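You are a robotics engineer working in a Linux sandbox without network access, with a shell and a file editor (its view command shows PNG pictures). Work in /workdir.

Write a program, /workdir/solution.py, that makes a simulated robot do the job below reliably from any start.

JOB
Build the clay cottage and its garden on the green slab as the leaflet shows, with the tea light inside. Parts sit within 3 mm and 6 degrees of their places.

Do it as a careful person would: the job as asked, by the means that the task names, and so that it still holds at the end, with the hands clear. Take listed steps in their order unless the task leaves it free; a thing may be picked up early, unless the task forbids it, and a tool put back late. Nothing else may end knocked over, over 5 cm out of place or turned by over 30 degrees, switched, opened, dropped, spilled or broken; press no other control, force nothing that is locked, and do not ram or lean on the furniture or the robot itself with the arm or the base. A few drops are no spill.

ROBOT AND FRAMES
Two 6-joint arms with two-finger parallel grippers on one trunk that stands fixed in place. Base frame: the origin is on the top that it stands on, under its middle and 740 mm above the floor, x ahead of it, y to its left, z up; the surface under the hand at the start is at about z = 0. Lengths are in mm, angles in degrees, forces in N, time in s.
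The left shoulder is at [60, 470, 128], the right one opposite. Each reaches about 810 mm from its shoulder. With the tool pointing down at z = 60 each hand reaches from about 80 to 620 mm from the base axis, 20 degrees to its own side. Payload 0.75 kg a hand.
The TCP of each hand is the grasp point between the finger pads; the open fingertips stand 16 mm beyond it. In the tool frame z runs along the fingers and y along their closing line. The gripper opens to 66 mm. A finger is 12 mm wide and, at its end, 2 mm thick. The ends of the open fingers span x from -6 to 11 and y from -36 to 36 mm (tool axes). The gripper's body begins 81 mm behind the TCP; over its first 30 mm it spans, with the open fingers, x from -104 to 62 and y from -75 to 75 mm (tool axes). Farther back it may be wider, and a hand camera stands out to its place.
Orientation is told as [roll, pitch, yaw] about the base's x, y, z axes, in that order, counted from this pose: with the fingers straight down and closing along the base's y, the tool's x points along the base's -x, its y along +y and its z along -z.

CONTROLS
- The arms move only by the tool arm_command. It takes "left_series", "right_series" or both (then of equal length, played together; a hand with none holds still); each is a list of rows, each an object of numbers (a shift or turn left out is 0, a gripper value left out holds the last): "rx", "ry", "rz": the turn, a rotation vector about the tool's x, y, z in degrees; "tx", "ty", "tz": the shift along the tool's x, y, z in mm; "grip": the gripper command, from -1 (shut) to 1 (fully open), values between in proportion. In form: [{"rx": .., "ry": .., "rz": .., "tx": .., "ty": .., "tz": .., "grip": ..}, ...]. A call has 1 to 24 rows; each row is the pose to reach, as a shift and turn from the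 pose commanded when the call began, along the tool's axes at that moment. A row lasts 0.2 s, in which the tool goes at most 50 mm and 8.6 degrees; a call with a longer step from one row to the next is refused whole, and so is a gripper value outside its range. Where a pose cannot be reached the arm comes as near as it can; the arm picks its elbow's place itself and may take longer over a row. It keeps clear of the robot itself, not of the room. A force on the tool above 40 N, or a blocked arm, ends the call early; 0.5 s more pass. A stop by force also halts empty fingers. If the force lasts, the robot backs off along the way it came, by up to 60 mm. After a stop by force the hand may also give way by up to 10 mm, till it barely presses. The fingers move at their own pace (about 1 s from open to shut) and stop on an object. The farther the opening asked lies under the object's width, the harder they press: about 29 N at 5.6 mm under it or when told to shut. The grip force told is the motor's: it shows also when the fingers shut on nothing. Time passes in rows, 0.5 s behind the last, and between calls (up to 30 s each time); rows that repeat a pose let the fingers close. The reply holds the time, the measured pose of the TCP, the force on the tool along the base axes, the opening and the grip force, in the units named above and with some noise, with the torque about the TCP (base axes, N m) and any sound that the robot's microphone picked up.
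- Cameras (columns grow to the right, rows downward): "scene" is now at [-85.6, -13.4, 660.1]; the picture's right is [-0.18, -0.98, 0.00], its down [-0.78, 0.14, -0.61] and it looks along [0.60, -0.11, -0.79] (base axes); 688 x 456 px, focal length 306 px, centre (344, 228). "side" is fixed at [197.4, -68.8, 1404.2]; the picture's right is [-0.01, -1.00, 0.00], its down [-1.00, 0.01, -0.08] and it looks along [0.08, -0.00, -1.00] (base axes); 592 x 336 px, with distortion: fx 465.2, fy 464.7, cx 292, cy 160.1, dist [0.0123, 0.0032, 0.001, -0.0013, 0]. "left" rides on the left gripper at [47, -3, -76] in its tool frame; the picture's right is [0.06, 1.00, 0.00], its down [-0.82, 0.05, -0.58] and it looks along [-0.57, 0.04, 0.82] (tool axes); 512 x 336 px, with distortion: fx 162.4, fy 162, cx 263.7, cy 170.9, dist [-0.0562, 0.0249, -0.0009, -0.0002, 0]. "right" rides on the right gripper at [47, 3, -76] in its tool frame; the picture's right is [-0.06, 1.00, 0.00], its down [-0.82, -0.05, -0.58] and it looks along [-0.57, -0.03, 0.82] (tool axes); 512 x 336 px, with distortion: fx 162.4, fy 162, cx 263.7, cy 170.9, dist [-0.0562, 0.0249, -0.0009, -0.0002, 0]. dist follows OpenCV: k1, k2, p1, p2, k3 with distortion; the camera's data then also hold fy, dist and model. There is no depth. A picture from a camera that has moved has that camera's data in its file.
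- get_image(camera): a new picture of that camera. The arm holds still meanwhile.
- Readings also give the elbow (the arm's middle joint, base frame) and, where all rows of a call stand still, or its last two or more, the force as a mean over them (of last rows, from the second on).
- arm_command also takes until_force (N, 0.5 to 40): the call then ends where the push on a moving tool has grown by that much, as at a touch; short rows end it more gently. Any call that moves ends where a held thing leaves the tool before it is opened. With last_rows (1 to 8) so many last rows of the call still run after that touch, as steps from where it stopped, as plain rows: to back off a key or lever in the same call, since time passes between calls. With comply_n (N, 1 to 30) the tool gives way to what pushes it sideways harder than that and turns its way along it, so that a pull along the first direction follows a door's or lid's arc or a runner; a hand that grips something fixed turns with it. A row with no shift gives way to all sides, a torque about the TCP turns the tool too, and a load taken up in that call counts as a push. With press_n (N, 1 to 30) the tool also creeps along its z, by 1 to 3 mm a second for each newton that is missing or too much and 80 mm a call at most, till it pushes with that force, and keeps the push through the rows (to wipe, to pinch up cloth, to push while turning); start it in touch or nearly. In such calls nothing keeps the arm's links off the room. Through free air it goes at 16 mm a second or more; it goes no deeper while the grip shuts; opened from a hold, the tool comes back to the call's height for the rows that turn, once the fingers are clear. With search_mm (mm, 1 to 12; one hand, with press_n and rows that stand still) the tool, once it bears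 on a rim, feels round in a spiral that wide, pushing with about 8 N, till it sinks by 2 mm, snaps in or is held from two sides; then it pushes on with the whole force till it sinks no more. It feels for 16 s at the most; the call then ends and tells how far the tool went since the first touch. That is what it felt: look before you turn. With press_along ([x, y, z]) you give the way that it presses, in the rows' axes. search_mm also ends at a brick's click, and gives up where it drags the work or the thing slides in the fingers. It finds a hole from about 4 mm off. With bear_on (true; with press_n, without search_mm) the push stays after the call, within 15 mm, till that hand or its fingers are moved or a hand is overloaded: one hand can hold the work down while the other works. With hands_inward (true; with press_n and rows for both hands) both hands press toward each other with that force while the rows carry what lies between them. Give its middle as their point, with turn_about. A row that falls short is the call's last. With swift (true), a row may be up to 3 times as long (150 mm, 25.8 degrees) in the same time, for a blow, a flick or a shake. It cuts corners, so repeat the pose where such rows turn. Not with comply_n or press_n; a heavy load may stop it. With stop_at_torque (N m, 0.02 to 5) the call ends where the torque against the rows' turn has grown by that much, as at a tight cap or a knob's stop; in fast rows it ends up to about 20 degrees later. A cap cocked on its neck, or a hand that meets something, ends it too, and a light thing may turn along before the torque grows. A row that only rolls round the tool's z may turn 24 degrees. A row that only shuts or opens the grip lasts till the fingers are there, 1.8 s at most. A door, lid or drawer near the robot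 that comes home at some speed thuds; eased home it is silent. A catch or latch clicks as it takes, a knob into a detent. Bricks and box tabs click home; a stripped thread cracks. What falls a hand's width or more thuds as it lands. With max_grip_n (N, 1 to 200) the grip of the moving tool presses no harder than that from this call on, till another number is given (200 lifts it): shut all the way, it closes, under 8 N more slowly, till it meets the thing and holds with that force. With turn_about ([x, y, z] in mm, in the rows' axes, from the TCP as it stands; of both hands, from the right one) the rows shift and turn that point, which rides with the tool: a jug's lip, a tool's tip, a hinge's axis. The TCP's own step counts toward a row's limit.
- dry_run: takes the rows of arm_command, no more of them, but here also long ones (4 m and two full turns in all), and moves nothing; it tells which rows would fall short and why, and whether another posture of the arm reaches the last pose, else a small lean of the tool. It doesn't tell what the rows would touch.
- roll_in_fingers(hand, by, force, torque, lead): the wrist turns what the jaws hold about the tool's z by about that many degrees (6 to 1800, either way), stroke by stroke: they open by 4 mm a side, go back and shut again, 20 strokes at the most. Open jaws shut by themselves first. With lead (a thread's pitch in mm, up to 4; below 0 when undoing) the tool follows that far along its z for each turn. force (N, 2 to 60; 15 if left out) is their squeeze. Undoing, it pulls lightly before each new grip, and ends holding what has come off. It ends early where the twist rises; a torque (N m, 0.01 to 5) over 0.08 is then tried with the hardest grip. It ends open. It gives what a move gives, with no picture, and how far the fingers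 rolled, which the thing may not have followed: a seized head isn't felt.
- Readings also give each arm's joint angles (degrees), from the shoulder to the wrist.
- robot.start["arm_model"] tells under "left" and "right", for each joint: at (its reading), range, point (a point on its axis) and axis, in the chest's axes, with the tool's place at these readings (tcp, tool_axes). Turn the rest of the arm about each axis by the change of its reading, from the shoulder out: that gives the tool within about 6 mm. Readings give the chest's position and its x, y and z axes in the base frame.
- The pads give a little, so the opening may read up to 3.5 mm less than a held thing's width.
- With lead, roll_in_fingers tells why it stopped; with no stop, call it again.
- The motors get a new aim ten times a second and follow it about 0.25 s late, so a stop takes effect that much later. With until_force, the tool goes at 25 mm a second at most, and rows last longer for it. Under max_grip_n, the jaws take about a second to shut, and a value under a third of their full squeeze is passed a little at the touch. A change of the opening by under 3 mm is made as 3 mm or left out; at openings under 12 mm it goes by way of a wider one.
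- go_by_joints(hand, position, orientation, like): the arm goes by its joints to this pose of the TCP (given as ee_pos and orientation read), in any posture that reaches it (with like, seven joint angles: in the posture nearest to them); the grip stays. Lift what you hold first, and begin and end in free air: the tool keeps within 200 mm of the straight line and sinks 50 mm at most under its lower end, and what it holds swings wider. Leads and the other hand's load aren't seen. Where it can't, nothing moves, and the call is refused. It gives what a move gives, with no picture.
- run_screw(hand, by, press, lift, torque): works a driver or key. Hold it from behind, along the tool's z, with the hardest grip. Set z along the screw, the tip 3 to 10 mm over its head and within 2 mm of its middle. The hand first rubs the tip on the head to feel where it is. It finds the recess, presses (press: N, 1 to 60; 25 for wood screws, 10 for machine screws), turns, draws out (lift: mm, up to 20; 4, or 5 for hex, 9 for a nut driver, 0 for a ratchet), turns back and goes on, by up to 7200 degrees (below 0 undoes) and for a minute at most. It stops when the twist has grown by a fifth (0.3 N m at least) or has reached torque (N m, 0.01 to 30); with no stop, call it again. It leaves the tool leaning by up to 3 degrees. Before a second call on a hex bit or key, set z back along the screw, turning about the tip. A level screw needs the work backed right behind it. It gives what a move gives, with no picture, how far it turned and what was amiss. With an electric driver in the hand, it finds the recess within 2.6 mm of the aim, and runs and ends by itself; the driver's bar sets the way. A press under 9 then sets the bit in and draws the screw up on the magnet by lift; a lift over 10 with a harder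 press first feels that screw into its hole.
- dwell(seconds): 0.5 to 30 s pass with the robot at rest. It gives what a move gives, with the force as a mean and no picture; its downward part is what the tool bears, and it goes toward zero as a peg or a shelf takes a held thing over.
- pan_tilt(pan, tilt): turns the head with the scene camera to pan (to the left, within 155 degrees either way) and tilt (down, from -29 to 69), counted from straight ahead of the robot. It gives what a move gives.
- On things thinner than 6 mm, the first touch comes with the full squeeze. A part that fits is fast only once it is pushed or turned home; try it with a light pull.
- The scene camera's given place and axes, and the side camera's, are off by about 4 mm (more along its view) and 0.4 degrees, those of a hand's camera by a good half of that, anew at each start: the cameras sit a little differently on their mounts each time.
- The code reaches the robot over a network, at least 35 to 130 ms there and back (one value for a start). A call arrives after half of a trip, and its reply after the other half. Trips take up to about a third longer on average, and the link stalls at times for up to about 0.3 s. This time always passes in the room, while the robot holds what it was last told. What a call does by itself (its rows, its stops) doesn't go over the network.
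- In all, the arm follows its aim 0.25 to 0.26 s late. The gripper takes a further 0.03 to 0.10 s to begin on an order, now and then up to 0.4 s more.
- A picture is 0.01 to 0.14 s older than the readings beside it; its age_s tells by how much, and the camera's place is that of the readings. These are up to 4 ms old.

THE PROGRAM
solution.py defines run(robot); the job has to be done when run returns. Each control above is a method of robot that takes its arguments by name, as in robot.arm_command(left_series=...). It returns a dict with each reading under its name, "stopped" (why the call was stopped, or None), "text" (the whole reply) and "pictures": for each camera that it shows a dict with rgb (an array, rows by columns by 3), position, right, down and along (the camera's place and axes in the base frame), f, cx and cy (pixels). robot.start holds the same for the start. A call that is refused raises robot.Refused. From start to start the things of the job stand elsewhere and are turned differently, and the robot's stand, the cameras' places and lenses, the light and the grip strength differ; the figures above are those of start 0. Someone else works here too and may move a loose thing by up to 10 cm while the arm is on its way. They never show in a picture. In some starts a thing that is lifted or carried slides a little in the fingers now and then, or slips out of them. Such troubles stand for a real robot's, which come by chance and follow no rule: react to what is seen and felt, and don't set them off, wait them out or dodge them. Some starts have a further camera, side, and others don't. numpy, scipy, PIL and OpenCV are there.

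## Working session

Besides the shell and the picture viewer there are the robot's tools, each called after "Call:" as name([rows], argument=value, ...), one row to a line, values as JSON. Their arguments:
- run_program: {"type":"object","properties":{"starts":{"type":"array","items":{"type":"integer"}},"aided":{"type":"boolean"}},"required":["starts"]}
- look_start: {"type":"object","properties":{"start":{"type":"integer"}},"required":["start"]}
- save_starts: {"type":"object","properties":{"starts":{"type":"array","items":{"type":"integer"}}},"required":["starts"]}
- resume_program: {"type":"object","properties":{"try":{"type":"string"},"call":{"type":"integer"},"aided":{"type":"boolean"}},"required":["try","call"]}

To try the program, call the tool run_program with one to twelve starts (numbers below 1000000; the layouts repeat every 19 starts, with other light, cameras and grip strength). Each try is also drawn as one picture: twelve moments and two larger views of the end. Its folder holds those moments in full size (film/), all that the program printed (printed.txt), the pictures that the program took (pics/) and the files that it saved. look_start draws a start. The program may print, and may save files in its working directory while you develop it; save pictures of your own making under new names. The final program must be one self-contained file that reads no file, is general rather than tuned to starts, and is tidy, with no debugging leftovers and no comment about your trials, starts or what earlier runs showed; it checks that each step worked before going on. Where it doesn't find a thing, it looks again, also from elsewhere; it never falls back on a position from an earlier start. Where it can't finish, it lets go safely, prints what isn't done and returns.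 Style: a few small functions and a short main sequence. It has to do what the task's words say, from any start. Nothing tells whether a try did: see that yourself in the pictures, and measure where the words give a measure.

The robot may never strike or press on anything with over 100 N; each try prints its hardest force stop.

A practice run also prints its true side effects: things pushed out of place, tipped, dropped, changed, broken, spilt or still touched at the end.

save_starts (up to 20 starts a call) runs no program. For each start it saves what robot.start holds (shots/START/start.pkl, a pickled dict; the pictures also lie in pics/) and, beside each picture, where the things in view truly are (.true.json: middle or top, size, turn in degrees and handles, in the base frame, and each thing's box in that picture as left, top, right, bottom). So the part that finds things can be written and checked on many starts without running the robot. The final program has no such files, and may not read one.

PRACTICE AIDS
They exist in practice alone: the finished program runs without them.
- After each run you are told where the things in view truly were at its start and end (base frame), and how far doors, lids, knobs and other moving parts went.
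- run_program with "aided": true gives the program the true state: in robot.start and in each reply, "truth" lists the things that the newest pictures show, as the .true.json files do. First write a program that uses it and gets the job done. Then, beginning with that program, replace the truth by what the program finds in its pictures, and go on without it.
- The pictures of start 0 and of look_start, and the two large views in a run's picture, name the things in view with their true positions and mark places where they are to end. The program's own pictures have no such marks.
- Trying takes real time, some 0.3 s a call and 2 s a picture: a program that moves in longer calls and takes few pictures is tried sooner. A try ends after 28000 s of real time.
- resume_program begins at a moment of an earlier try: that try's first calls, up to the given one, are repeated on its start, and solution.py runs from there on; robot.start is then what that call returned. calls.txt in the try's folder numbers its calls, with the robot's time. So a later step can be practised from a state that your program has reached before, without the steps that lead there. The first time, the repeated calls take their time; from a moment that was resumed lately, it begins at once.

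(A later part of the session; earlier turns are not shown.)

```bash
cd /workdir && cat src/d_view.py src/e_fit.py
```

```text
# ---------------------------------------------------------------- pictures

# Ranges of log(red / green), log(blue / green) and log brightness, counted from those of the table's wood.
PAINTS = {"lawn": [(-0.6, -0.22), (-0.45, 0.05), (-1.8, 0.7)], "leaf": [(-0.9, -0.3), (-0.4, 0.08), (-1.8, -0.1)],
          "blue": [(-1.2, -0.22), (0.3, 1.4), (-1.2, 0.7)], "red": [(0.22, 1.4), (-0.4, 0.35), (-1.6, 0.6)],
          "brown": [(0.04, 0.28), (-0.4, 0.14), (-1.7, -0.25)], "white": [(-0.32, -0.04), (0.08, 0.44), (-0.6, 2)],
          "cream": [(-0.3, -0.04), (0.04, 0.36), (-0.6, 2)], "pine": [(-0.22, 0.04), (-0.1, 0.14), (0.22, 2)],
          "flame": [(-0.2, 0.4), (-1.2, 0), (-0.4, 2)]}
# How far shade and the light thrown back by nearby things may widen those ranges.
SHADE = np.array([(-0.14, 0.07), (-0.26, 0.05), (-0.4, 0.3)])
WOOD = np.array([0.2, -0.33])

# A finger's cross-sections: z, its span in x, and its span outward from the gripping line.
FINGER_SECTIONS = [(16, -1.5, 9, 0.3, 3), (-39, -18, 20, 6, 22), (-46, -20, 26.5, 6.5, 25), (-53, -23, 27.5, 7, 26),
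                   (-59, -22, 24, 7.5, 26), (-61, -17, 18, 7.5, 25), (-80, -17, 18, 7.5, 25), (-80, -19, 18, -40, 42),
                   (-90, -19, 10, -40, 42)]


class Edges:
    """Points on the edges of a thing that a picture should show: in space, in the picture, the way
    across the edge out of the face that shows, that face's paint, and whether the paint ends there."""

    def __init__(self, *columns):
        self.columns = columns
        self.points, self.pixels, self.across, self.paints, self.outline = columns

    def __len__(self):
        return len(self.points)

    def only(self, keep):
        return Edges(*(column[keep] for column in self.columns))


class View:
    """A picture with its camera's pose, and what of the robot stands in its way."""

    freedom = np.ones(6)

    def __init__(self, picture, T, balls=(), wood=None):
        self.image, self.T, self.balls = picture["rgb"], T, np.reshape(balls, (-1, 4))
        self.focal = np.array([picture["f"], picture.get("fy", picture["f"])])
        self.centre = np.array([picture["cx"], picture["cy"]]) - 0.5
        self.distortion = np.array(picture.get("dist", np.zeros(5)), float)
        self.size = np.array(self.image.shape[1::-1])
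        self.frame = np.pad(np.zeros(self.size[::-1] - 6, np.uint8), 3, constant_values=1)
        self.mask, self.wood, self.q, self.doubt = self.frame, wood, None, None
        self.tints = {}

    def tones(self):
        soft = cv2.GaussianBlur(np.float32(self.image), (0, 0), 0.7) + 8
        return np.log(np.dstack([soft[..., 0] / soft[..., 1], soft[..., 2] / soft[..., 1], soft.mean(2)]))

    def table_tone(self):
        """The tone that the table's wood has for this camera."""
        top = grid(range(0, 560, 10), range(-450, 450, 10), 0)
        top = top[apply(inv(self.T), top)[:, 2] > 50]
        tones = self.tones[self.index(self.project(top[self.shows(top, [])]))]
        wood = np.median(tones, 0)
        for _ in range(3):
            wood = np.median(tones[(abs(tones - wood) / (1, 1, 5)).max(1).argsort()[:len(tones) // 2]], 0)
        return wood

    def tint(self, paint, shaded=False):
        """How well each pixel has the paint's colour, from 0 to 1."""
        if (paint, shaded) not in self.tints:
            tint = self.tint(paint) if shaded else 0
            for one in paint.split(" or "):
                low, high = np.float32((PAINTS[one] + shaded * SHADE).T + self.wood)
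                inside = (0.5 + np.minimum(self.tones - low, high - self.tones) / np.float32([0.06, 0.06, 0.2])).clip(0, 1)
                tint = np.maximum(tint, inside[..., 0] * inside[..., 1] * inside[..., 2] * (0.8 if shaded else 1))
            self.tints[paint, shaded] = np.float16(tint * (self.mask == 0))
        return self.tints[paint, shaded]

    def vivid(self):
        """The image with the wood's grain and shadows toned down and all other colours strengthened."""
        wood = unit(np.exp([WOOD[0], 0, WOOD[1]]))
        return cv2.transform(np.float32(self.image), 2.2 * np.eye(3) - 1.4 * np.outer(wood, wood))

    def contrasts(self):
        """For eight directions, how much of an edge across it each pixel has, from 0 to 1."""
        soft = cv2.GaussianBlur(self.vivid, (0, 0), 1.0)
        gx, gy = cv2.Sobel(soft, -1, 1, 0) / 8, cv2.Sobel(soft, -1, 0, 1) / 8
        angles = np.float32(np.arange(8) * np.pi / 8)
        slopes = np.sqrt([cv2.transform((gx * np.cos(a) + gy * np.sin(a)) ** 2, np.ones((1, 3))) for a in angles])
        excess = (slopes - 0.7 * np.roll(slopes, 4, 0) - 1).clip(0)
        return np.float16(1.3 * excess / (excess + 8) * (self.mask == 0))

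    def index(self, pixels):
        places = pixels.round().clip(0, self.size - 1).astype(int)
        return places[..., 1], places[..., 0]

    def mask_fingers(self, lens, width, margin):
        self.mask = self.frame.copy()
        for side in (-1, 1):
            rings = [level(rect(x0 - margin, x1 + margin, side * (width / 2 + y0 - margin),
                                side * (width / 2 + y1 + margin)), z) for z, x0, x1, y0, y1 in FINGER_SECTIONS]
            for pair in zip(rings, rings[1:]):
                corners = self.pixels(apply(inv(lens), np.vstack(pair))).round().astype(np.int32)
                cv2.fillConvexPoly(self.mask, cv2.convexHull(corners), 1)
        self.mask = cv2.dilate(self.mask, np.ones((5, 5)))

    def pixels(self, local):
        x, y = (local[:, :2] / np.maximum(local[:, 2:], 1)).T
        k1, k2, p1, p2, k3 = self.distortion
        r = np.minimum(x * x + y * y, 5)
        gain = 1 + r * (k1 + r * (k2 + r * k3))
        bent = x * gain + 2 * p1 * x * y + p2 * (r + 2 * x * x), y * gain + p1 * (r + 2 * y * y) + 2 * p2 * x * y
        return np.stack(bent, 1) * self.focal + self.centre

    def project(self, points):
        return self.pixels(apply(inv(self.T), np.reshape(points, (-1, 3))))

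    def shows(self, points, things):
        eye = self.T[:3, 3]
        seen = self.mask[self.index(self.project(points))] == 0
        for thing in things:
            if seen.any():
                back = inv(thing.T)
                seen[seen] = ~thing.solid.hides(apply(back, eye), apply(back, points[seen]))
        centres = self.balls[:, :3] - eye
        along = unit(points - eye) @ centres.T
        nearest = along.clip(0, np.linalg.norm(points - eye, axis=1, keepdims=True))
        off = (centres ** 2).sum(1) + nearest * (nearest - 2 * along)
        return seen & (off > (self.balls[:, 3] + 2) ** 2).all(1)

    def edges(self, thing, others=(), spacing=2.0):
        solid, local = thing.solid, inv(self.T) @ thing.T
        front = (solid.normals @ inv(local)[:3, 3] > solid.offsets)[solid.sides]
        outline = front[:, 0] != front[:, 1]
        pieces = np.flatnonzero(outline | (solid.sharp & front[:, 0]))
        a, b = (apply(local, end[pieces]) for end in solid.pieces)
        chords = self.pixels(b) - self.pixels(a)
        lengths = np.linalg.norm(chords, axis=1) * (np.minimum(a[:, 2], b[:, 2]) > 15)
        total = np.r_[0, np.cumsum(lengths)]
        marks = np.arange(spacing / 2, total[-1], spacing)
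        j = np.searchsorted(total, marks) - 1
        points = apply(self.T, a[j] + (b - a)[j] * ((marks - total[j]) / lengths[j])[:, None])
        second = (3 * front + (solid.normals @ thing.T[2, :3])[solid.sides])[pieces[j]].argmax(1)
        across = unit(chords)[j, ::-1] * np.where(second[:, None], (1, -1), (-1, 1))
        paints = solid.colours[solid.sides[pieces[j], second]]
        edges = Edges(points, self.project(points), across, paints, (outline | solid.painted)[pieces[j]])
        seen = self.shows(points, [thing] + [other for other in others if other is not thing])
        return edges.only(seen & (paints != "wood"))


def sample(image, pixels):
    """The image's values at an array of places, whose last axis is (column, row)."""
    places = pixels.astype(np.float32).reshape(len(pixels), -1, 2)
    values = cv2.remap(image, places, None, cv2.INTER_CUBIC, borderMode=cv2.BORDER_REPLICATE)
    return values.reshape(pixels.shape[:-1] + image.shape[2:])


# ---------------------------------------------------------------- fitting shapes to pictures

def slack(sideways, height=0.0, tilt=0.0, spin=0.0):
    """How far a pose may be off, as columns of nudges."""
    return np.diag([sideways, sideways, height, tilt, tilt, spin]).astype(float)


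def about(point, T):
    """Changes nudges that turn about a point into nudges of the pose T."""
    out = np.eye(6)
    out[:3, 3:] = np.radians(np.cross(np.eye(3), T[:3, 3] - point).T)
    return out


def find_edges(view, edges, reach):
    """How far across each edge point the picture has an edge, and how much that is worth."""
    steps = np.arange(-np.ceil(2 * reach) - 2, np.ceil(2 * reach) + 2.1, 0.5)
    line = edges.pixels[:, None] + steps[:, None] * edges.across[:, None]
    beside = edges.across[:, None, ::-1] * (0.8, -0.8)
    profile = sum(sample(view.vivid, line + k * beside) for k in (-1, 0, 1)) / 3
    slope = 2 * np.linalg.norm(ndimage.gaussian_filter1d(profile, 1.0, axis=1, order=1), axis=2)
    before, here, after = slope[:, :-2], slope[:, 1:-1], slope[:, 2:]
    merit = ((here >= before) & (here > after) & (here > 4)) * np.minimum(here, 40)
    merit *= np.exp(-0.5 * (steps[1:-1] / (1.5 * reach)) ** 2)
    best = np.arange(len(edges)), merit.argmax(1)
    curve = np.minimum(before[best] - 2 * here[best] + after[best], -1e-3)
    offset = steps[1:-1][best[1]] + (0.25 * (before[best] - after[best]) / curve).clip(-0.5, 0.5)
    light = profile.mean(2).clip(0) + 5
    within, beyond = (light[best[0], (best[1] + k).clip(0, len(steps) - 1)] for k in (-3, 5))
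    glare = 0.45 * (within - beyond) / (within + beyond)
    return offset - glare, (merit[best] > 0) * np.minimum(here[best] / 16, 1)


def fit(views, things, slacks, others=(), reaches=(3, 2, 1.5, 1, 1)):
    """Moves the things and views that have slack till the things' edges lie on those in the pictures."""
    slacks = {item: loose * item.freedom for item, loose in slacks.items()}
    place = {item: slice(6 * i, 6 * i + 6) for i, item in enumerate(slacks)}
    first = {item: item.T for item in slacks}
    state = np.zeros(6 * len(slacks))
    for reach in reaches:
        blocks = []
        for view, thing in itertools.product(views, things):
            edges = view.edges(thing, {*things, *others})
            if len(edges) < 6:
                continue
            pull = np.stack([((view.project(edges.points + 0.01 * axis) - edges.pixels) * edges.across).sum(1)
                             for axis in np.eye(3)], 1) / 0.01
            rows = np.zeros((len(edges), len(state)))
            for item, sign in ((thing, 1), (view, -1)):
                if item in slacks:
                    lever = np.radians(np.cross(edges.points - item.T[:3, 3], pull))
                    rows[:, place[item]] = sign * np.c_[pull, lever] @ slacks[item]
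            bias = np.c_[0.25 * edges.outline, 0.07 * edges.across]
            blocks.append((rows, bias, *find_edges(view, edges, reach), np.zeros(len(edges))))
        step = np.zeros(len(state))
        for _ in range(4):
            normal, right = np.eye(len(state)), -state
            for rows, bias, offset, worth, shared in blocks:
                rest = offset - rows @ step
                weight = worth / (0.25 * reach ** 2 + (rest - shared) ** 2)
                blame = np.linalg.solve(np.eye(3) + (bias.T * weight) @ bias, bias.T * weight)
                shared[:] = bias @ (blame @ rest)
                weighted = (rows - bias @ (blame @ rows)).T * weight
                normal, right = normal + weighted @ rows, right + weighted @ offset
            step = np.linalg.solve(normal, right)
        state += step
        for item in slacks:
            item.T = nudged(first[item], slacks[item] @ state[place[item]])
    for item in slacks:
        item.doubt = slacks[item] @ np.linalg.inv(normal)[place[item], place[item]] @ slacks[item].T


def support(view, edges, shifts=0.0):
    """How well the picture bears out each edge point, in contrast and in colour, for each set of shifts."""
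    pixels = edges.pixels + shifts
    direction = np.round(np.arctan2(edges.across[:, 1], edges.across[:, 0]) * 8 / np.pi).astype(int) % 8
    contrast = view.contrasts[(direction, *view.index(pixels))]
    tint = np.zeros(contrast.shape)
    for paint in set(edges.paints):
        these = edges.paints == paint
        inside, outside = (view.tint(paint, shaded)[view.index(pixels[..., these, :] + off * edges.across[these])]
                           for off, shaded in ((-1.5, view.q is not None), (2.5, False)))
        tint[..., these] = inside * (1 - 0.7 * outside * edges.outline[these])
    return contrast, tint


def joint(contrast, tint):
    return (0.3 + 0.7 * contrast) * (0.3 + 0.7 * tint)


def rough_evidence(view, edges, shifts):
    batches = (support(view, edges, shifts[i:i + 100]) for i in range(0, len(shifts), 100))
    return np.concatenate([(joint(*batch) - 0.3).sum(-1) for batch in batches])


def agreement(view, thing, others):
    """For each of a thing's edge points in a view, how surely the picture has it just there, from 0 to 1.
    From close by, the edges tell more than the colours."""
    edges = view.edges(thing, others, 1.5)
    if len(edges) < 6:
        return np.zeros(0)
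    contrast, tint = support(view, edges)
    offset, worth = find_edges(view, edges, 1)
    found = np.minimum(1.5 * contrast, 1) * (worth > 0) * np.exp(-0.6 * offset ** 2)
    return joint(found, tint) if view.q is None else 0.65 * found + (0.15 + 0.2 * found) * tint


def verdict(marks):
    """The mean of the marks of agreement; undecided where they are few."""
    return (marks.sum() + 0.45 * 8) / (len(marks) + 8)


def merit(view, thing, others):
    return verdict(agreement(view, thing, others))


def swing(view, things, others, span):
    """Turns a camera by up to span degrees to where its picture agrees best with the things."""
    edges = Edges(*map(np.concatenate, zip(*(view.edges(thing, others, 5).columns for thing in things))))
    local = apply(inv(view.T), edges.points)
    turns = [turn(*span * np.array(t)) for t in itertools.product(*[np.linspace(-1, 1, n) for n in (23, 23, 7)])]
    shifts = np.array([np.float16(view.pixels(local @ T[:3, :3]) - edges.pixels) for T in turns])
    view.T = view.T @ turns[rough_evidence(view, edges, shifts).argmax()]


def fit_chain(arm, views):
    """Finds the errors of the arm that explain where its camera was; returns the views that they explain."""
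    spread = np.repeat([1.0, 2.5, 6.0, 0.5, 3.0, 0.25], 3)
    scales = [np.linalg.inv(np.linalg.cholesky(4 * view.doubt + slack(0.15, 0.15, 0.04, 0.04) ** 2)) for view in views]

    def gaps(errors):
        chain, lens = Chain(arm.chain.side, errors), nudged(arm.mount, errors[12:])
        return [scale @ gap(chain.tool(view.q) @ lens, view.T) for view, scale in zip(views, scales)]

    def misfit(errors):
        return np.concatenate([step / (1 + step @ step / 20) ** 0.35 for step in gaps(errors)] + [errors / spread])

    errors = optimize.least_squares(misfit, np.zeros(18), x_scale=spread, max_nfev=40).x
    arm.chain = Chain(arm.chain.side, errors)
    return [view for view, step in zip(views, gaps(errors)) if step @ step < 60]


# ---------------------------------------------------------------- finding things

def patches(views, kind, places, others, count):
    """Those of the places at which all views show a patch of the kind's colour and size."""
    merit = np.ones(len(places))
    for view in views:
        tint = np.float32(view.tint(kind.paint))
        for other in others:
            local = apply(inv(view.T) @ other.T, other.solid.dots)
            if other.kind.paint.startswith(kind.paint) and local[:, 2].min() > 15:
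                hull = cv2.convexHull(view.pixels(local).round().astype(np.int32))
                cv2.polylines(cv2.fillConvexPoly(tint, hull, 0), [hull], True, 0, 3)
        local = apply(inv(view.T), places)
        sizes = np.round(2 * np.log2(0.5 * kind.girth * view.focal[0] / local[:, 2].clip(60)))
        blob = np.zeros(len(places))
        for size in np.unique(sizes):
            inner, outer = (cv2.GaussianBlur(tint, (0, 0), k * 2 ** (size / 2)) for k in (1, 2.5))
            blob[sizes == size] = (inner - 0.7 * outer)[view.index(view.pixels(local[sizes == size]))]
        merit *= blob.clip(0) ** (1 / len(views))
    while count and merit.max() > 0.04:
        best, count = places[merit.argmax()], count - 1
        merit[np.linalg.norm((places - best)[:, :2], axis=1) < 1.3 * kind.girth] = 0
        yield best


def resting_poses(kind, heart):
    """The ways in which a thing may lie with its heart at this point."""
    for tilt in kind.tilts:
        span = 360 / len(kind.turns) if tilt % 180 == 0 else 360
        for yaw in np.arange(0, span, min(20, 400 / kind.radius)):
            yield shift(*heart) @ turn(z=yaw) @ turn(x=tilt) @ shift(*-kind.heart)


def fitted(views, kind, T, others, loose, reaches=(2, 1.5, 1, 1)):
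    """A thing fitted from this pose, with the evidence for it and, as merit, how well the worst view agrees."""
    thing = Thing(kind, T)
    fit(views, [thing], {thing: about(apply(T, kind.heart), T) @ loose}, others, reaches)
    marks = [agreement(view, thing, others) for view in views]
    thing.evidence = sum((mark - 0.4).sum() for mark in marks)
    thing.merit = min(map(verdict, marks))
    return thing


def surest(things):
    return max(filter(None, things), key=lambda thing: thing.evidence, default=None)


def best_pose(views, kind, guesses, others, span, rise, loose):
    """Tries the guesses, shifted by up to span sideways and rise in height, and fits the best of them."""
    pixel = min(np.linalg.norm(guesses[0][:3, 3] - view.T[:3, 3]) / view.focal[0] for view in views)
    step = max(span / 14, rise / 4, 0.8 * pixel, 1.3)
    axes = [np.arange(-round(extent / step), round(extent / step) + 1) * step for extent in (span, span, rise)]
    moves, rough = np.array(list(itertools.product(*axes))), []
    for T in guesses:
        heart, total = apply(T, kind.heart), np.zeros(len(moves))
        for view in views:
            spacing = max(1.5, kind.radius * view.focal[0] / np.linalg.norm(heart - view.T[:3, 3]) / 8)
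            edges = view.edges(Thing(kind, T), others if len(guesses) < 20 else (), spacing)
            total += spacing * rough_evidence(view, edges, (view.project(heart + moves) - view.project(heart))[:, None])
        rough.append((total.max(), shift(*moves[total.argmax()]) @ T))
    rough.sort(key=lambda pair: -pair[0])
    tilts = [round(lean(T) / 20) for _, T in rough]
    tried = [fitted(views, kind, T, others, loose) for i, (_, T) in enumerate(rough) if i < 3 or tilts[i] not in tilts[:i]]
    return surest(tried + [fitted(views, kind, T, others, loose, (5, 3, 2, 1.5, 1, 1)) for T in (guesses[0], surest(tried).T)])


def either_way(views, thing, others, loose):
    """The thing or, if that fits the views better, the thing turned round."""
    return surest([thing, len(thing.kind.turns) == 1 and fitted(views, thing.kind, thing.T @ turn(z=180), others, loose)])
```

```bash
cd /workdir && cat src/f_world.py src/g_look.py
```

```text
# ---------------------------------------------------------------- the table

# What the arms keep off: the camera's mast, and, counted from the board, the leaflet, the pots and the walls.
MAST = Kind("mast", loft([level(oval(0, 0, 62), 0), level(oval(-100, 0, 55), 700)], "grey"))
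SURROUNDS = [Kind("leaflet", loft([level(rect(-215, 235, 190, 500), -9), level(rect(-215, 235, 335, 500), 260)], "grey")),
             Kind("pots", prism(rect(-700, 700, 255, 500), -9, 55, "grey")),
             Kind("back wall of the room", prism(rect(-900, 900, 330, 600), -9, 900, "grey")),
             Kind("side wall of the room", prism(rect(-900, -630, -900, 600), -9, 900, "grey"))]
UNSURVEYED = Kind("whatever lies about", moved(turn(z=-90), prism(mirrored([(190, 0), (650, 230), (650, 700)]), 0, 70, "grey")))


class Seat:
    """A place for a part on another thing. Its gates are the heights above it at which the part enters something."""

    def __init__(self, kind, base, place, *gates):
        self.kind, self.base, self.place, self.gates = kind, base, place, gates
        self.depth = max(gates, default=0)

    @property
    def T(self):
        return self.base.T @ self.place

    def holds(self, part):
        """Whether the part is down in the seat, which then leaves it little play."""
        placed = Thing(self.kind, part.twin(self.T))
        x, y, z = part.middle - placed.middle
        return np.hypot(x, y) < 3.5 and abs(z) < 2 and apart(placed.T, part.T)[1] < 5


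class Table:
    """What is known of the things on the table, and the leaflet's steps as lists of seats."""

    def __init__(self):
        slab, rack, block = self.stands = [Thing(kind) for kind in (SLAB, RACK, BLOCK)]
        self.slab, self.rack, self.block, self.board = slab, rack, block, Thing(BOARD)
        self.roof = Thing(ROOF)
        self.parts = ([Thing(kind) for kind in RACK_LOAD] + [self.roof]
                      + [Thing(kind) for kind in [TRUNK, FENCE, CROWN, LIGHT, CHIMNEY] + 3 * [TOADSTOOL]])
        self.steps = [
            [Seat(DOOR, slab, shift(-44, -14, -16), 16, 5), Seat(LIGHT, slab, HOUSE @ shift(z=-6), 6)],
            [Seat(FRONT, slab, HOUSE @ shift(0, -32, -11), 49, 11), Seat(BACK, slab, HOUSE @ shift(0, 32, -11), 11)],
            [Seat(GABLE, slab, HOUSE @ shift(x) @ turn(z=90), 51, 20) for x in (-43, 43)],
            [Seat(ROOF, slab, HOUSE @ shift(z=42), 40, 6)],
            [Seat(CHIMNEY, self.roof, shift(26, 0, 52), 12)],
            [Seat(TRUNK, slab, TRUNK_HOLE @ shift(z=-14), 14)],
            [Seat(CROWN, slab, TRUNK_HOLE @ shift(z=34), 14)],
            [Seat(FENCE, slab, shift(58, -58, -12), 12)],
            [Seat(TOADSTOOL, slab, T @ shift(z=-12), 12) for T in TOADSTOOL_HOLES]]
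        self.stores = ([Seat(kind, rack, T, 12) for kind, T in zip(RACK_LOAD, RACK_SLOTS)]
                       + [Seat(FENCE, block, shift(0, 20, -12), 12), Seat(TRUNK, block, shift(30, 85, -14), 14)])
        self.rests = ([Seat(TOADSTOOL, block, T @ shift(z=-12), 12) for T in BLOCK_HOLES]
                      + [Seat(CHIMNEY, block, BLOCK_SOCKET @ shift(z=-12), 12)] + self.steps[-1])
        self.built, self.false_leads = {}, []

    def things(self, *left_out):
        return [thing for thing in self.stands + [self.board] + self.parts
                if thing.T is not None and thing not in left_out]

    def obstacles(self, *left_out):
        fixed = [] if self.board.T is None else [Thing(kind, self.board.T) for kind in SURROUNDS]
        return self.things(*left_out) + fixed + [Thing(MAST, np.eye(4))]

    def loose(self):
        return [part for part in self.parts if part not in self.built.values()]

    def unfilled(self):
        """The empty seats in the leaflet's order; within a step, the one that lies behind the others comes first."""
        def remoteness(seat):
            source = self.rack if seat.kind in RACK_LOAD else self.block
            return source.T is not None and apart(self.slab.T @ seat.place, source.T)[0]

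        return [seat for step in self.steps for seat in sorted(step, key=remoteness)[::-1] if seat not in self.built]

    def drift(self, seat):
        """How far the roof has slid along its ridge, if this seat is for it or on it."""
        if not seat.gates or ROOF not in (seat.kind, seat.base.kind):
            return np.zeros(3)
        return self.slab.T[:3, 0] * (inv(self.slab.T @ HOUSE) @ self.roof.T)[0, 3]

    def seated(self, part, seat):
        return seat.holds(part) and np.linalg.norm(self.drift(seat)) < 2

    def free(self, seats, part):
        """Those of the seats that take this part and hold no other."""
        return [seat for seat in seats if seat.kind is part.kind
                and all(apart(seat.T, other.T)[0] > 15 for other in self.things(part) if other.kind is part.kind)]

    def clear_spots(self, part, attitude=np.eye(4)):
        """Places on the board or before it, near the middle of its front, where a part in this attitude has room."""
        things, spots = self.obstacles(part, self.board), []
        places = sorted(grid(range(-160, 290, 20), range(-255, 120, 20), 0), key=lambda p: np.hypot(p[0], p[1] + 135))
        for yaw in range(0, 1 if part.kind.round and lean(attitude) < 1 else 360, 45):
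            T = turn(z=yaw) @ attitude
            dots = apply(T, part.solid.dots)
            foot = np.r_[dots.mean(0)[:2], dots[:, 2].min()]
            for place in places:
                there = dots - foot + place
                on_board, before_it = abs(there[:, 1]).max() < 155, there[:, 1].max() < -175
                if (on_board or before_it) and clearance(np.insert(apply(self.board.T, there), 3, 0, 1), things) > 8:
                    spots.append(Seat(part.kind, self.board, shift(*place - foot - 9 * before_it * UP) @ T))
                    break
        return spots

    def carry_along(self, stand, before):
        """Lets the parts that were on a stand in its former pose follow it."""
        for part in self.things(self.board, *self.stands):
            if (abs(apply(inv(before), part.middle)) < stand.solid.high + (0, 0, 130)).all():
                part.T = stand.T @ inv(before) @ part.T

    def find_stand(self, view, stand, kind):
        others, before = [other for other in self.stands if other is not stand and other.T is not None], stand.T
        places = grid(range(150, 520, 4), range(-520, 520, 4), 9 - kind.solid.low[2] + kind.heart[2])
        guesses = [T for heart in patches([view], kind, places, others, 3) for T in resting_poses(kind, heart)]
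        best, loose = None, slack(5, spin=3)
        if guesses:
            best = best_pose([view], kind, guesses, others, 45, 0, loose)
            around = [shift(*move) @ best.T for move in grid((0, -56, 56), (0, -56, 56), 0)]
            best = either_way([view], best_pose([view], kind, around, others, 28, 0, loose), others, loose)
        if not best or best.merit < 0.4:
            raise Trouble(f"the {kind.name} is not to be seen")
        note("stand", kind.name, best.T[:3, 3], best.merit) #dev
        stand.T = best.T
        if before is not None:
            self.carry_along(stand, before)

    def place_board(self):
        along = heading(self.block.T[:3, 3] - self.rack.T[:3, 3]) + 1
        self.board.T = shift(*self.rack.T[:2, 3], 9) @ turn(z=along) @ shift(230)

    def grounded(self, kind, T, eye):
        """A pose moved along the line of sight till the thing rests on a stand, the board or the table."""
        ray, low = apply(T, kind.heart) - eye, apply(T, kind.solid.corners)[:, 2].min()
        for ground in self.stands + [self.board]:
            moved_pose = shift(*ray * (ground.T[2, 3] - low) / ray[2]) @ T
            if (abs(apply(inv(ground.T) @ moved_pose, kind.heart)) < ground.solid.high)[:2].all():
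                return moved_pose
        return shift(*ray * -low / ray[2]) @ T

    def spot(self, view, part):
        """Looks for a part all over the table in a view from above, and tells whether it is there."""
        kind, others, eye = part.kind, self.things(part), view.T[:3, 3]
        ground = grid(range(-560, 550, 2), range(-400, 250, 2), -9)
        ground = apply(self.board.T, ground[(ground[:, 1] < 180) | (ground[:, 0] > 240)])
        ground = ground[(ground[:, 0] > 0) & (cdist(ground, [(60, -470, 0), (60, 470, 0)]).min(1) > 100)]
        places = ground + (eye - ground) * (9 + 0.7 * kind.heart[2]) / eye[2]
        finds = [best_pose([view], kind, [self.grounded(kind, T, eye) for T in resting_poses(kind, heart)],
                           others, 3 + kind.radius / 6, 0, slack(3, spin=8))
                 for heart in patches([view], kind, places, others, 5)]
        for seat in self.free(self.stores + self.rests + self.unfilled()[:1], part):
            finds.append(best_pose([view], kind, [seat.T], others, 3, 0, slack(1.5, spin=1)))
            finds[-1].evidence *= 1.3
        best = surest(find for find in finds if find.merit > 0.42 and find.evidence > 3
                      and all(np.linalg.norm(find.middle - lead) > 20 for lead in self.false_leads))
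        note("spot", kind.name, best and best.middle, best and lean(best.T), best and best.merit, np.array([f.evidence for f in finds])) #dev
        if best:
            part.T = best.T
        return bool(best)


# ---------------------------------------------------------------- looking

def scattered(postures, count, taken):
    """So many of the postures that lie far from each other and from those taken."""
    postures, scale = np.array(postures), (1, 1, 1, 1, 1, 2.5)
    for _ in range(count if len(postures) else 0):
        taken = taken + [postures[cdist(postures / scale, np.array(taken) / scale).min(1).argmax()]]
        yield taken[-1]


class Lookout:
    """Keeps what is known of the table up to date with the cameras."""

    def __init__(self, robot, arms, table):
        self.robot, self.arms, self.table = robot, arms, table
        self.scene_pose, self.close_ups = None, []
        self.woods = {name: View(picture, camera_pose(picture)).table_tone()
                      for name, picture in robot.start["pictures"].items()}

    def hand_view(self, arm, picture, margin=0.5):
        q = arm.nominal.joints(camera_pose(picture) @ inv(arm.mount))
        view = View(picture, arm.chain.tool(q) @ arm.lens, arm.other.balls(arm.other.q), self.woods[arm.name])
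        view.mask_fingers(arm.lens, arm.width, margin)
        view.q = q
        view.meta = (len(_LOG) - 1, arm.name, arm.lens, arm.width, margin) #dev
        return view

    def look(self, arm, margin=0.5):
        view = self.hand_view(arm, self.robot.get_image(camera=arm.name)["pictures"][arm.name], margin)
        arm.q = view.q
        return view

    def overview(self):
        picture = self.robot.get_image(camera="scene")["pictures"]["scene"]
        T = camera_pose(picture) if self.scene_pose is None else self.scene_pose
        view = View(picture, T, np.vstack([arm.balls(arm.q) for arm in self.arms]), self.woods["scene"])
        view.meta = (len(_LOG) - 1, "scene") #dev
        return view

    def tour(self, arm, place, count, earlier=()):
        """Pictures of a place from very different postures."""
        things = self.table.obstacles() + [Thing(UNSURVEYED, np.eye(4))]
        postures = [q for q in arm.viewpoints(place, (195, 240), (10, 30, 48)) if arm.room(q, things) > 25]
        postures, views = list(scattered(postures, count, [PARKED] + [view.q for view in earlier])), []
        while postures:
            with contextlib.suppress(Trouble):
                arm.travel(postures.pop(cdist(postures, [arm.q]).argmin()), things)
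                self.robot.dwell(seconds=0.5)
                views.append(self.look(arm, 4))
        return views

    def calibrate(self, arm, stand):
        """Finds an arm's errors from pictures of the slab, then measures a further stand and refines both."""
        slab, things, views = self.table.slab, self.table.things(), []
        arm.chain = arm.nominal
        for count in (7, 4, 4):
            for view in self.tour(arm, slab.T[:3, 3], count, views):
                view.T = arm.nominal.tool(view.q) @ arm.mount
                swing(view, [slab], things, 9)
                fit([view], [slab], {view: slack(7, 7, 3, 3)}, things, (6, 4, 3, 2, 1.5, 1))
                views.append(view)
            good = [view for view in views if merit(view, slab, things) > 0.6]
            note("cal", arm.name, np.array([merit(view, slab, things) for view in views])) #dev
            if len(good) >= 5 and len(fit_chain(arm, good)) >= 5:
                break
        else:
            raise Trouble(f"the {arm.name} camera doesn't make out the slab")
        beside = self.tour(arm, stand.T[:3, 3], 3, views)
        views, before = views + beside, stand.T
        stand.T = best_pose(beside, stand.kind, [before], self.table.things(stand), 10, 0, slack(4, spin=2)).T
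        for _ in range(2):
            for view in views:
                view.T = arm.chain.tool(view.q) @ arm.lens
            fit(views, [slab, stand], {**dict.fromkeys(views, slack(2, 2, 1, 1)), stand: slack(2, spin=1)}, things)
            self.table.carry_along(stand, before)
            before = stand.T
            fit_chain(arm, views)
        note("cal", arm.chain.errors, np.std([gap(arm.chain.tool(v.q) @ arm.lens, v.T) for v in views], 0), stand.T[:3, 3]); snap("cal", views) #dev

    def survey(self, pan, tilt):
        """Finds the stands, calibrates the arms and the scene camera on them, and finds the parts."""
        self.robot.pan_tilt(pan=pan, tilt=tilt)
        table, view = self.table, self.overview()
        for stand, kind in zip(table.stands, (SLAB, FULL_RACK, BLOCK)):
            table.find_stand(view, stand, kind)
        table.place_board()
        for part, slot in zip(table.parts, RACK_SLOTS):
            part.T = table.rack.T @ slot
        for arm, stand in zip(self.arms, sorted(table.stands[1:], key=lambda stand: -stand.T[1, 3])):
            self.calibrate(arm, stand)
            arm.travel(PARKED, table.obstacles() + [Thing(UNSURVEYED, np.eye(4))])
        table.place_board()
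        view = self.overview()
        if merit(view, table.slab, table.things()) < 0.45:
            raise Trouble("the slab has moved")
        fit([view], table.stands, {view: slack(5, 5, 0.5, 0.5)}, table.things())
        self.scene_pose = view.T
        for part in table.parts:
            table.spot(view, part)
        snap("survey", [view]) #dev

    def refresh(self):
        """Looks from above for the things that are no longer where they were."""
        table, view = self.table, self.overview()
        for stand in table.stands:
            if merit(view, stand, table.things()) < 0.45:
                table.find_stand(view, stand, stand.kind)
        note("refresh", *["%s%d" % (t.kind.name[:2], 100 * merit(view, t, table.things())) for t in table.things(table.board)]) #dev
        for part in table.loose():
            if all(part is not arm.held for arm in self.arms):
                if part.T is None or merit(view, part, table.things()) < 0.38:
                    table.spot(view, part)
        snap("refresh", [view]) #dev

    def seek(self, part):
        """Looks all over the table with the hand cameras for a part that the scene camera doesn't show."""
        for arm in self.arms[::-1]:
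            for place in grid((450, 250), arm.chain.side * np.array([-60, -300]), 9):
                if any(self.table.spot(view, part) for view in self.tour(arm, place, 2)):
                    return
            arm.travel(PARKED, self.table.obstacles())
        self.table.false_leads.clear()
        raise Trouble(f"the {part.kind.name} is not to be seen")

    def observe(self, arm, part, earlier, keep_off=None, drop=0):
        """Takes a picture of a part from where it shows best, as it is and when lowered by the drop, and
        from another side than the earlier views."""
        things, others = self.table.obstacles(), self.table.things(part)
        dots = apply(part.T, part.solid.dots[::len(part.solid.dots) // 60 + 1])
        dots = np.vstack([dots, dots[dots[:, 2] <= np.median(dots[:, 2])] - drop * UP])
        rays = [unit(part.middle - view.T[:3, 3]) for view in earlier] + [UP] * (drop > 0)
        trial, choices = self.hand_view(arm, self.robot.start["pictures"][arm.name]), []
        for q in arm.viewpoints(dots.mean(0), part.kind.radius + np.array([110, 140, 185, 245, 325]), (20, 40, 58, 72)):
            if arm.room(q, things) > 14 and (keep_off is None or between(arm.balls(q), keep_off) > 28):
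                trial.T = arm.chain.tool(q) @ arm.lens
                sight = part.middle - trial.T[:3, 3]
                sine = np.prod([np.linalg.norm(np.cross(unit(sight), ray)) for ray in rays])
                worth = sine * trial.shows(dots, others).mean() / np.linalg.norm(sight)
                choices.append((worth / (1 + np.abs(q - arm.q).max() / 600), q))
        for _, q in sorted(choices, key=lambda choice: -choice[0])[:4]:
            with contextlib.suppress(Trouble):
                arm.travel(q, things)
                self.robot.dwell(seconds=0.5)
                return self.look(arm)
        raise Trouble(f"the {arm.name} camera gets no view of the {part.kind.name}")

    def locate(self, part):
        """Measures a resting part from two sides with the nearer hand's camera."""
        arm = min(self.arms, key=lambda arm: apart(arm.chain.stand, part.T)[0])
        kind, others, views = part.kind, self.table.things(part), []
        for _ in range(2):
            views.append(self.observe(arm, part, views))
        best = best_pose(views, kind, [part.T], others, 8, 5, slack(3, 3, 3, 4))
        if best.merit < 0.5 or lean(best.T) > 4:
            around = np.arange(-30, 31, 2)
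            places = grid(around + part.middle[0], around + part.middle[1], range(4, int(part.middle[2]) + 40, 2))
            guesses = [T for heart in patches(views, kind, places, others, 2) for T in resting_poses(kind, heart)]
            span = 2 + kind.radius / 6
            found = guesses and best_pose(views, kind, guesses, others, span, span, slack(3, 3, 10, 10))
            best = surest([best, found])
        best = either_way(views, best, others, slack(3, 3, 3, 4))
        note("locate", kind.name, best.middle, lean(best.T), best.merit, "from", part.middle); snap("locate", views, best) #dev
        if best.merit < 0.39 or best.evidence < 3:
            self.table.false_leads.append(part.middle)
            part.T = None
            raise Trouble(f"the {kind.name} is not where it was seen")
        part.T, self.close_ups = best.T, views

    def recheck(self, arm, part):
        """Measures a part once more with the hand that is about to take it."""
        view, others = self.look(arm), self.table.things(part)
        before = part.T #dev
        slacks = {**dict.fromkeys(self.close_ups, slack(0.6, 0.6, 0.15, 0.15)), part: slack(1.5, 1.5, 2, 2)}
        fit(self.close_ups + [view], [part], slacks, others, (2, 1.5, 1))
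        note("recheck", gap(before, part.T), merit(view, part, others)); snap("recheck", self.close_ups + [view], part) #dev
        if merit(view, part, others) < 0.4:
            raise Trouble(f"the {part.kind.name} has moved")

    def gauge(self, arm, views, seat=None, span=2):
        """Measures how a part sits in the arm's hand; the first view is that hand's. Given a seat, returns
        the part's pose in it, as that arm reckons poses."""
        part, table = arm.held, self.table
        part.T, others = arm.tool @ arm.hold, table.things(part)
        if seat:
            stand = seat.base if seat.base in table.stands else table.slab
            before = stand.T
            slacks = {seat.base: slack(0.7, 0.5, 0.7, 0.7), stand: slack(1, spin=0.4)}
            fit(views, list(slacks), {**slacks, **dict.fromkeys(views, slack(0.7, 0.7, 0.2, 0.2))}, others + [part])
            note("stand merit", np.array([merit(view, stand, others + [part]) for view in views]), gap(before, stand.T)[[0, 1, 5]]) #dev
            if max(merit(view, stand, others + [part]) for view in views) < 0.42:
                stand.T = before
                raise Trouble(f"the {stand.kind.name} has moved")
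            base = seat.base.T
            table.carry_along(stand, before)
            seat.base.T = base
        tool = views[0].T @ inv(arm.lens)
        loose = np.kron(np.eye(2), tool[:3, :3]) * (2, 1, 2, part.kind.wobble, 4, part.kind.wobble)
        tip = tool @ shift(*FINGERTIP)

        def search(reach):
            swings = sorted({*7 * part.freedom[4] * np.arange(-(reach // 3), reach // 3 + 1)}, key=abs)
            guesses = [tip @ turn(y=a) @ inv(tip) @ tool @ arm.hold for a in swings]
            return best_pose(views, part.kind, guesses, others, reach, reach, loose)

        best = search(span)
        if best.merit < 0.47:
            slipped = search(12)
            best = slipped if slipped.merit > 0.48 and slipped.evidence > best.evidence + 4 else best
        note("gauge slip", gap(arm.hold, inv(tool) @ best.T), "merit", best.merit, "off", seat and gap(np.eye(4), inv(best.twin(seat.T)) @ best.T), "corr", gap(arm.tool, tool), "doubt", np.sqrt(np.diag(best.doubt))); snap("gauge", views, best) #dev
        if best.merit < 0.36 and best.evidence < 8:
            raise Trouble(f"the {part.kind.name} is not to be made out in the fingers")
        part.T, arm.hold, self.close_ups = best.T, inv(tool) @ best.T, views
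        return seat and arm.tool @ inv(tool) @ part.twin(seat.T)

    def align(self, views, base):
        """Corrects the poses of the views by the slab and a further base, which may have slid if it is the roof."""
        slacks = dict.fromkeys(views, slack(1.5, 1, 0.3, 0.5))
        if base is self.table.roof:
            slacks[base] = slack(1.5, 0.5, 0.7, 0.7)
        fit(views, list({self.table.slab, base}), slacks, self.table.things())

    def inspect(self, part, seat):
        """Measures a part that has been set into a seat, from further sides unless it plainly sits there."""
        views, others = [self.look(arm) for arm in self.arms], self.table.things(part)
        self.align(views, seat.base)
        best = best_pose(views, part.kind, [part.twin(seat.T), part.T], others, 3, 3, slack(1.5, 1.5, 2, 2))
        note("inspect", best.merit, gap(np.eye(4), inv(best.twin(seat.T)) @ best.T)); snap("inspect", views, best) #dev
        part.T = best.T
        if best.merit < 0.4 or not self.table.seated(part, seat):
            self.locate(part)

    def review(self):
        """Looks the work over from all round, and strikes off the outer parts that it doesn't show in their seats."""
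        table, views = self.table, []
        for arm in self.arms:
            views += self.tour(arm, table.slab.T[:3, 3] + 40 * UP, 3)
            arm.travel(PARKED, table.obstacles())
        self.align(views, table.roof)
        note("review roof", gap(np.eye(4), inv(table.slab.T @ HOUSE @ shift(z=42)) @ table.roof.T)) #dev
        for seat in [seat for seat in table.built if seat.kind in (CHIMNEY, CROWN, FENCE, TOADSTOOL)]:
            part = table.built[seat]
            found = fitted(views, part.kind, part.T, table.things(part), slack(1.5, 1.5, 2, 2))
            note("review", part.kind.name, gap(np.eye(4), inv(found.twin(seat.T)) @ found.T), found.evidence, np.array([merit(view, found, table.things(part)) for view in views])) #dev
            if max(merit(view, found, table.things(part)) for view in views) < 0.46 or not table.seated(found, seat):
                del table.built[seat]
        snap("review", views) #dev
```

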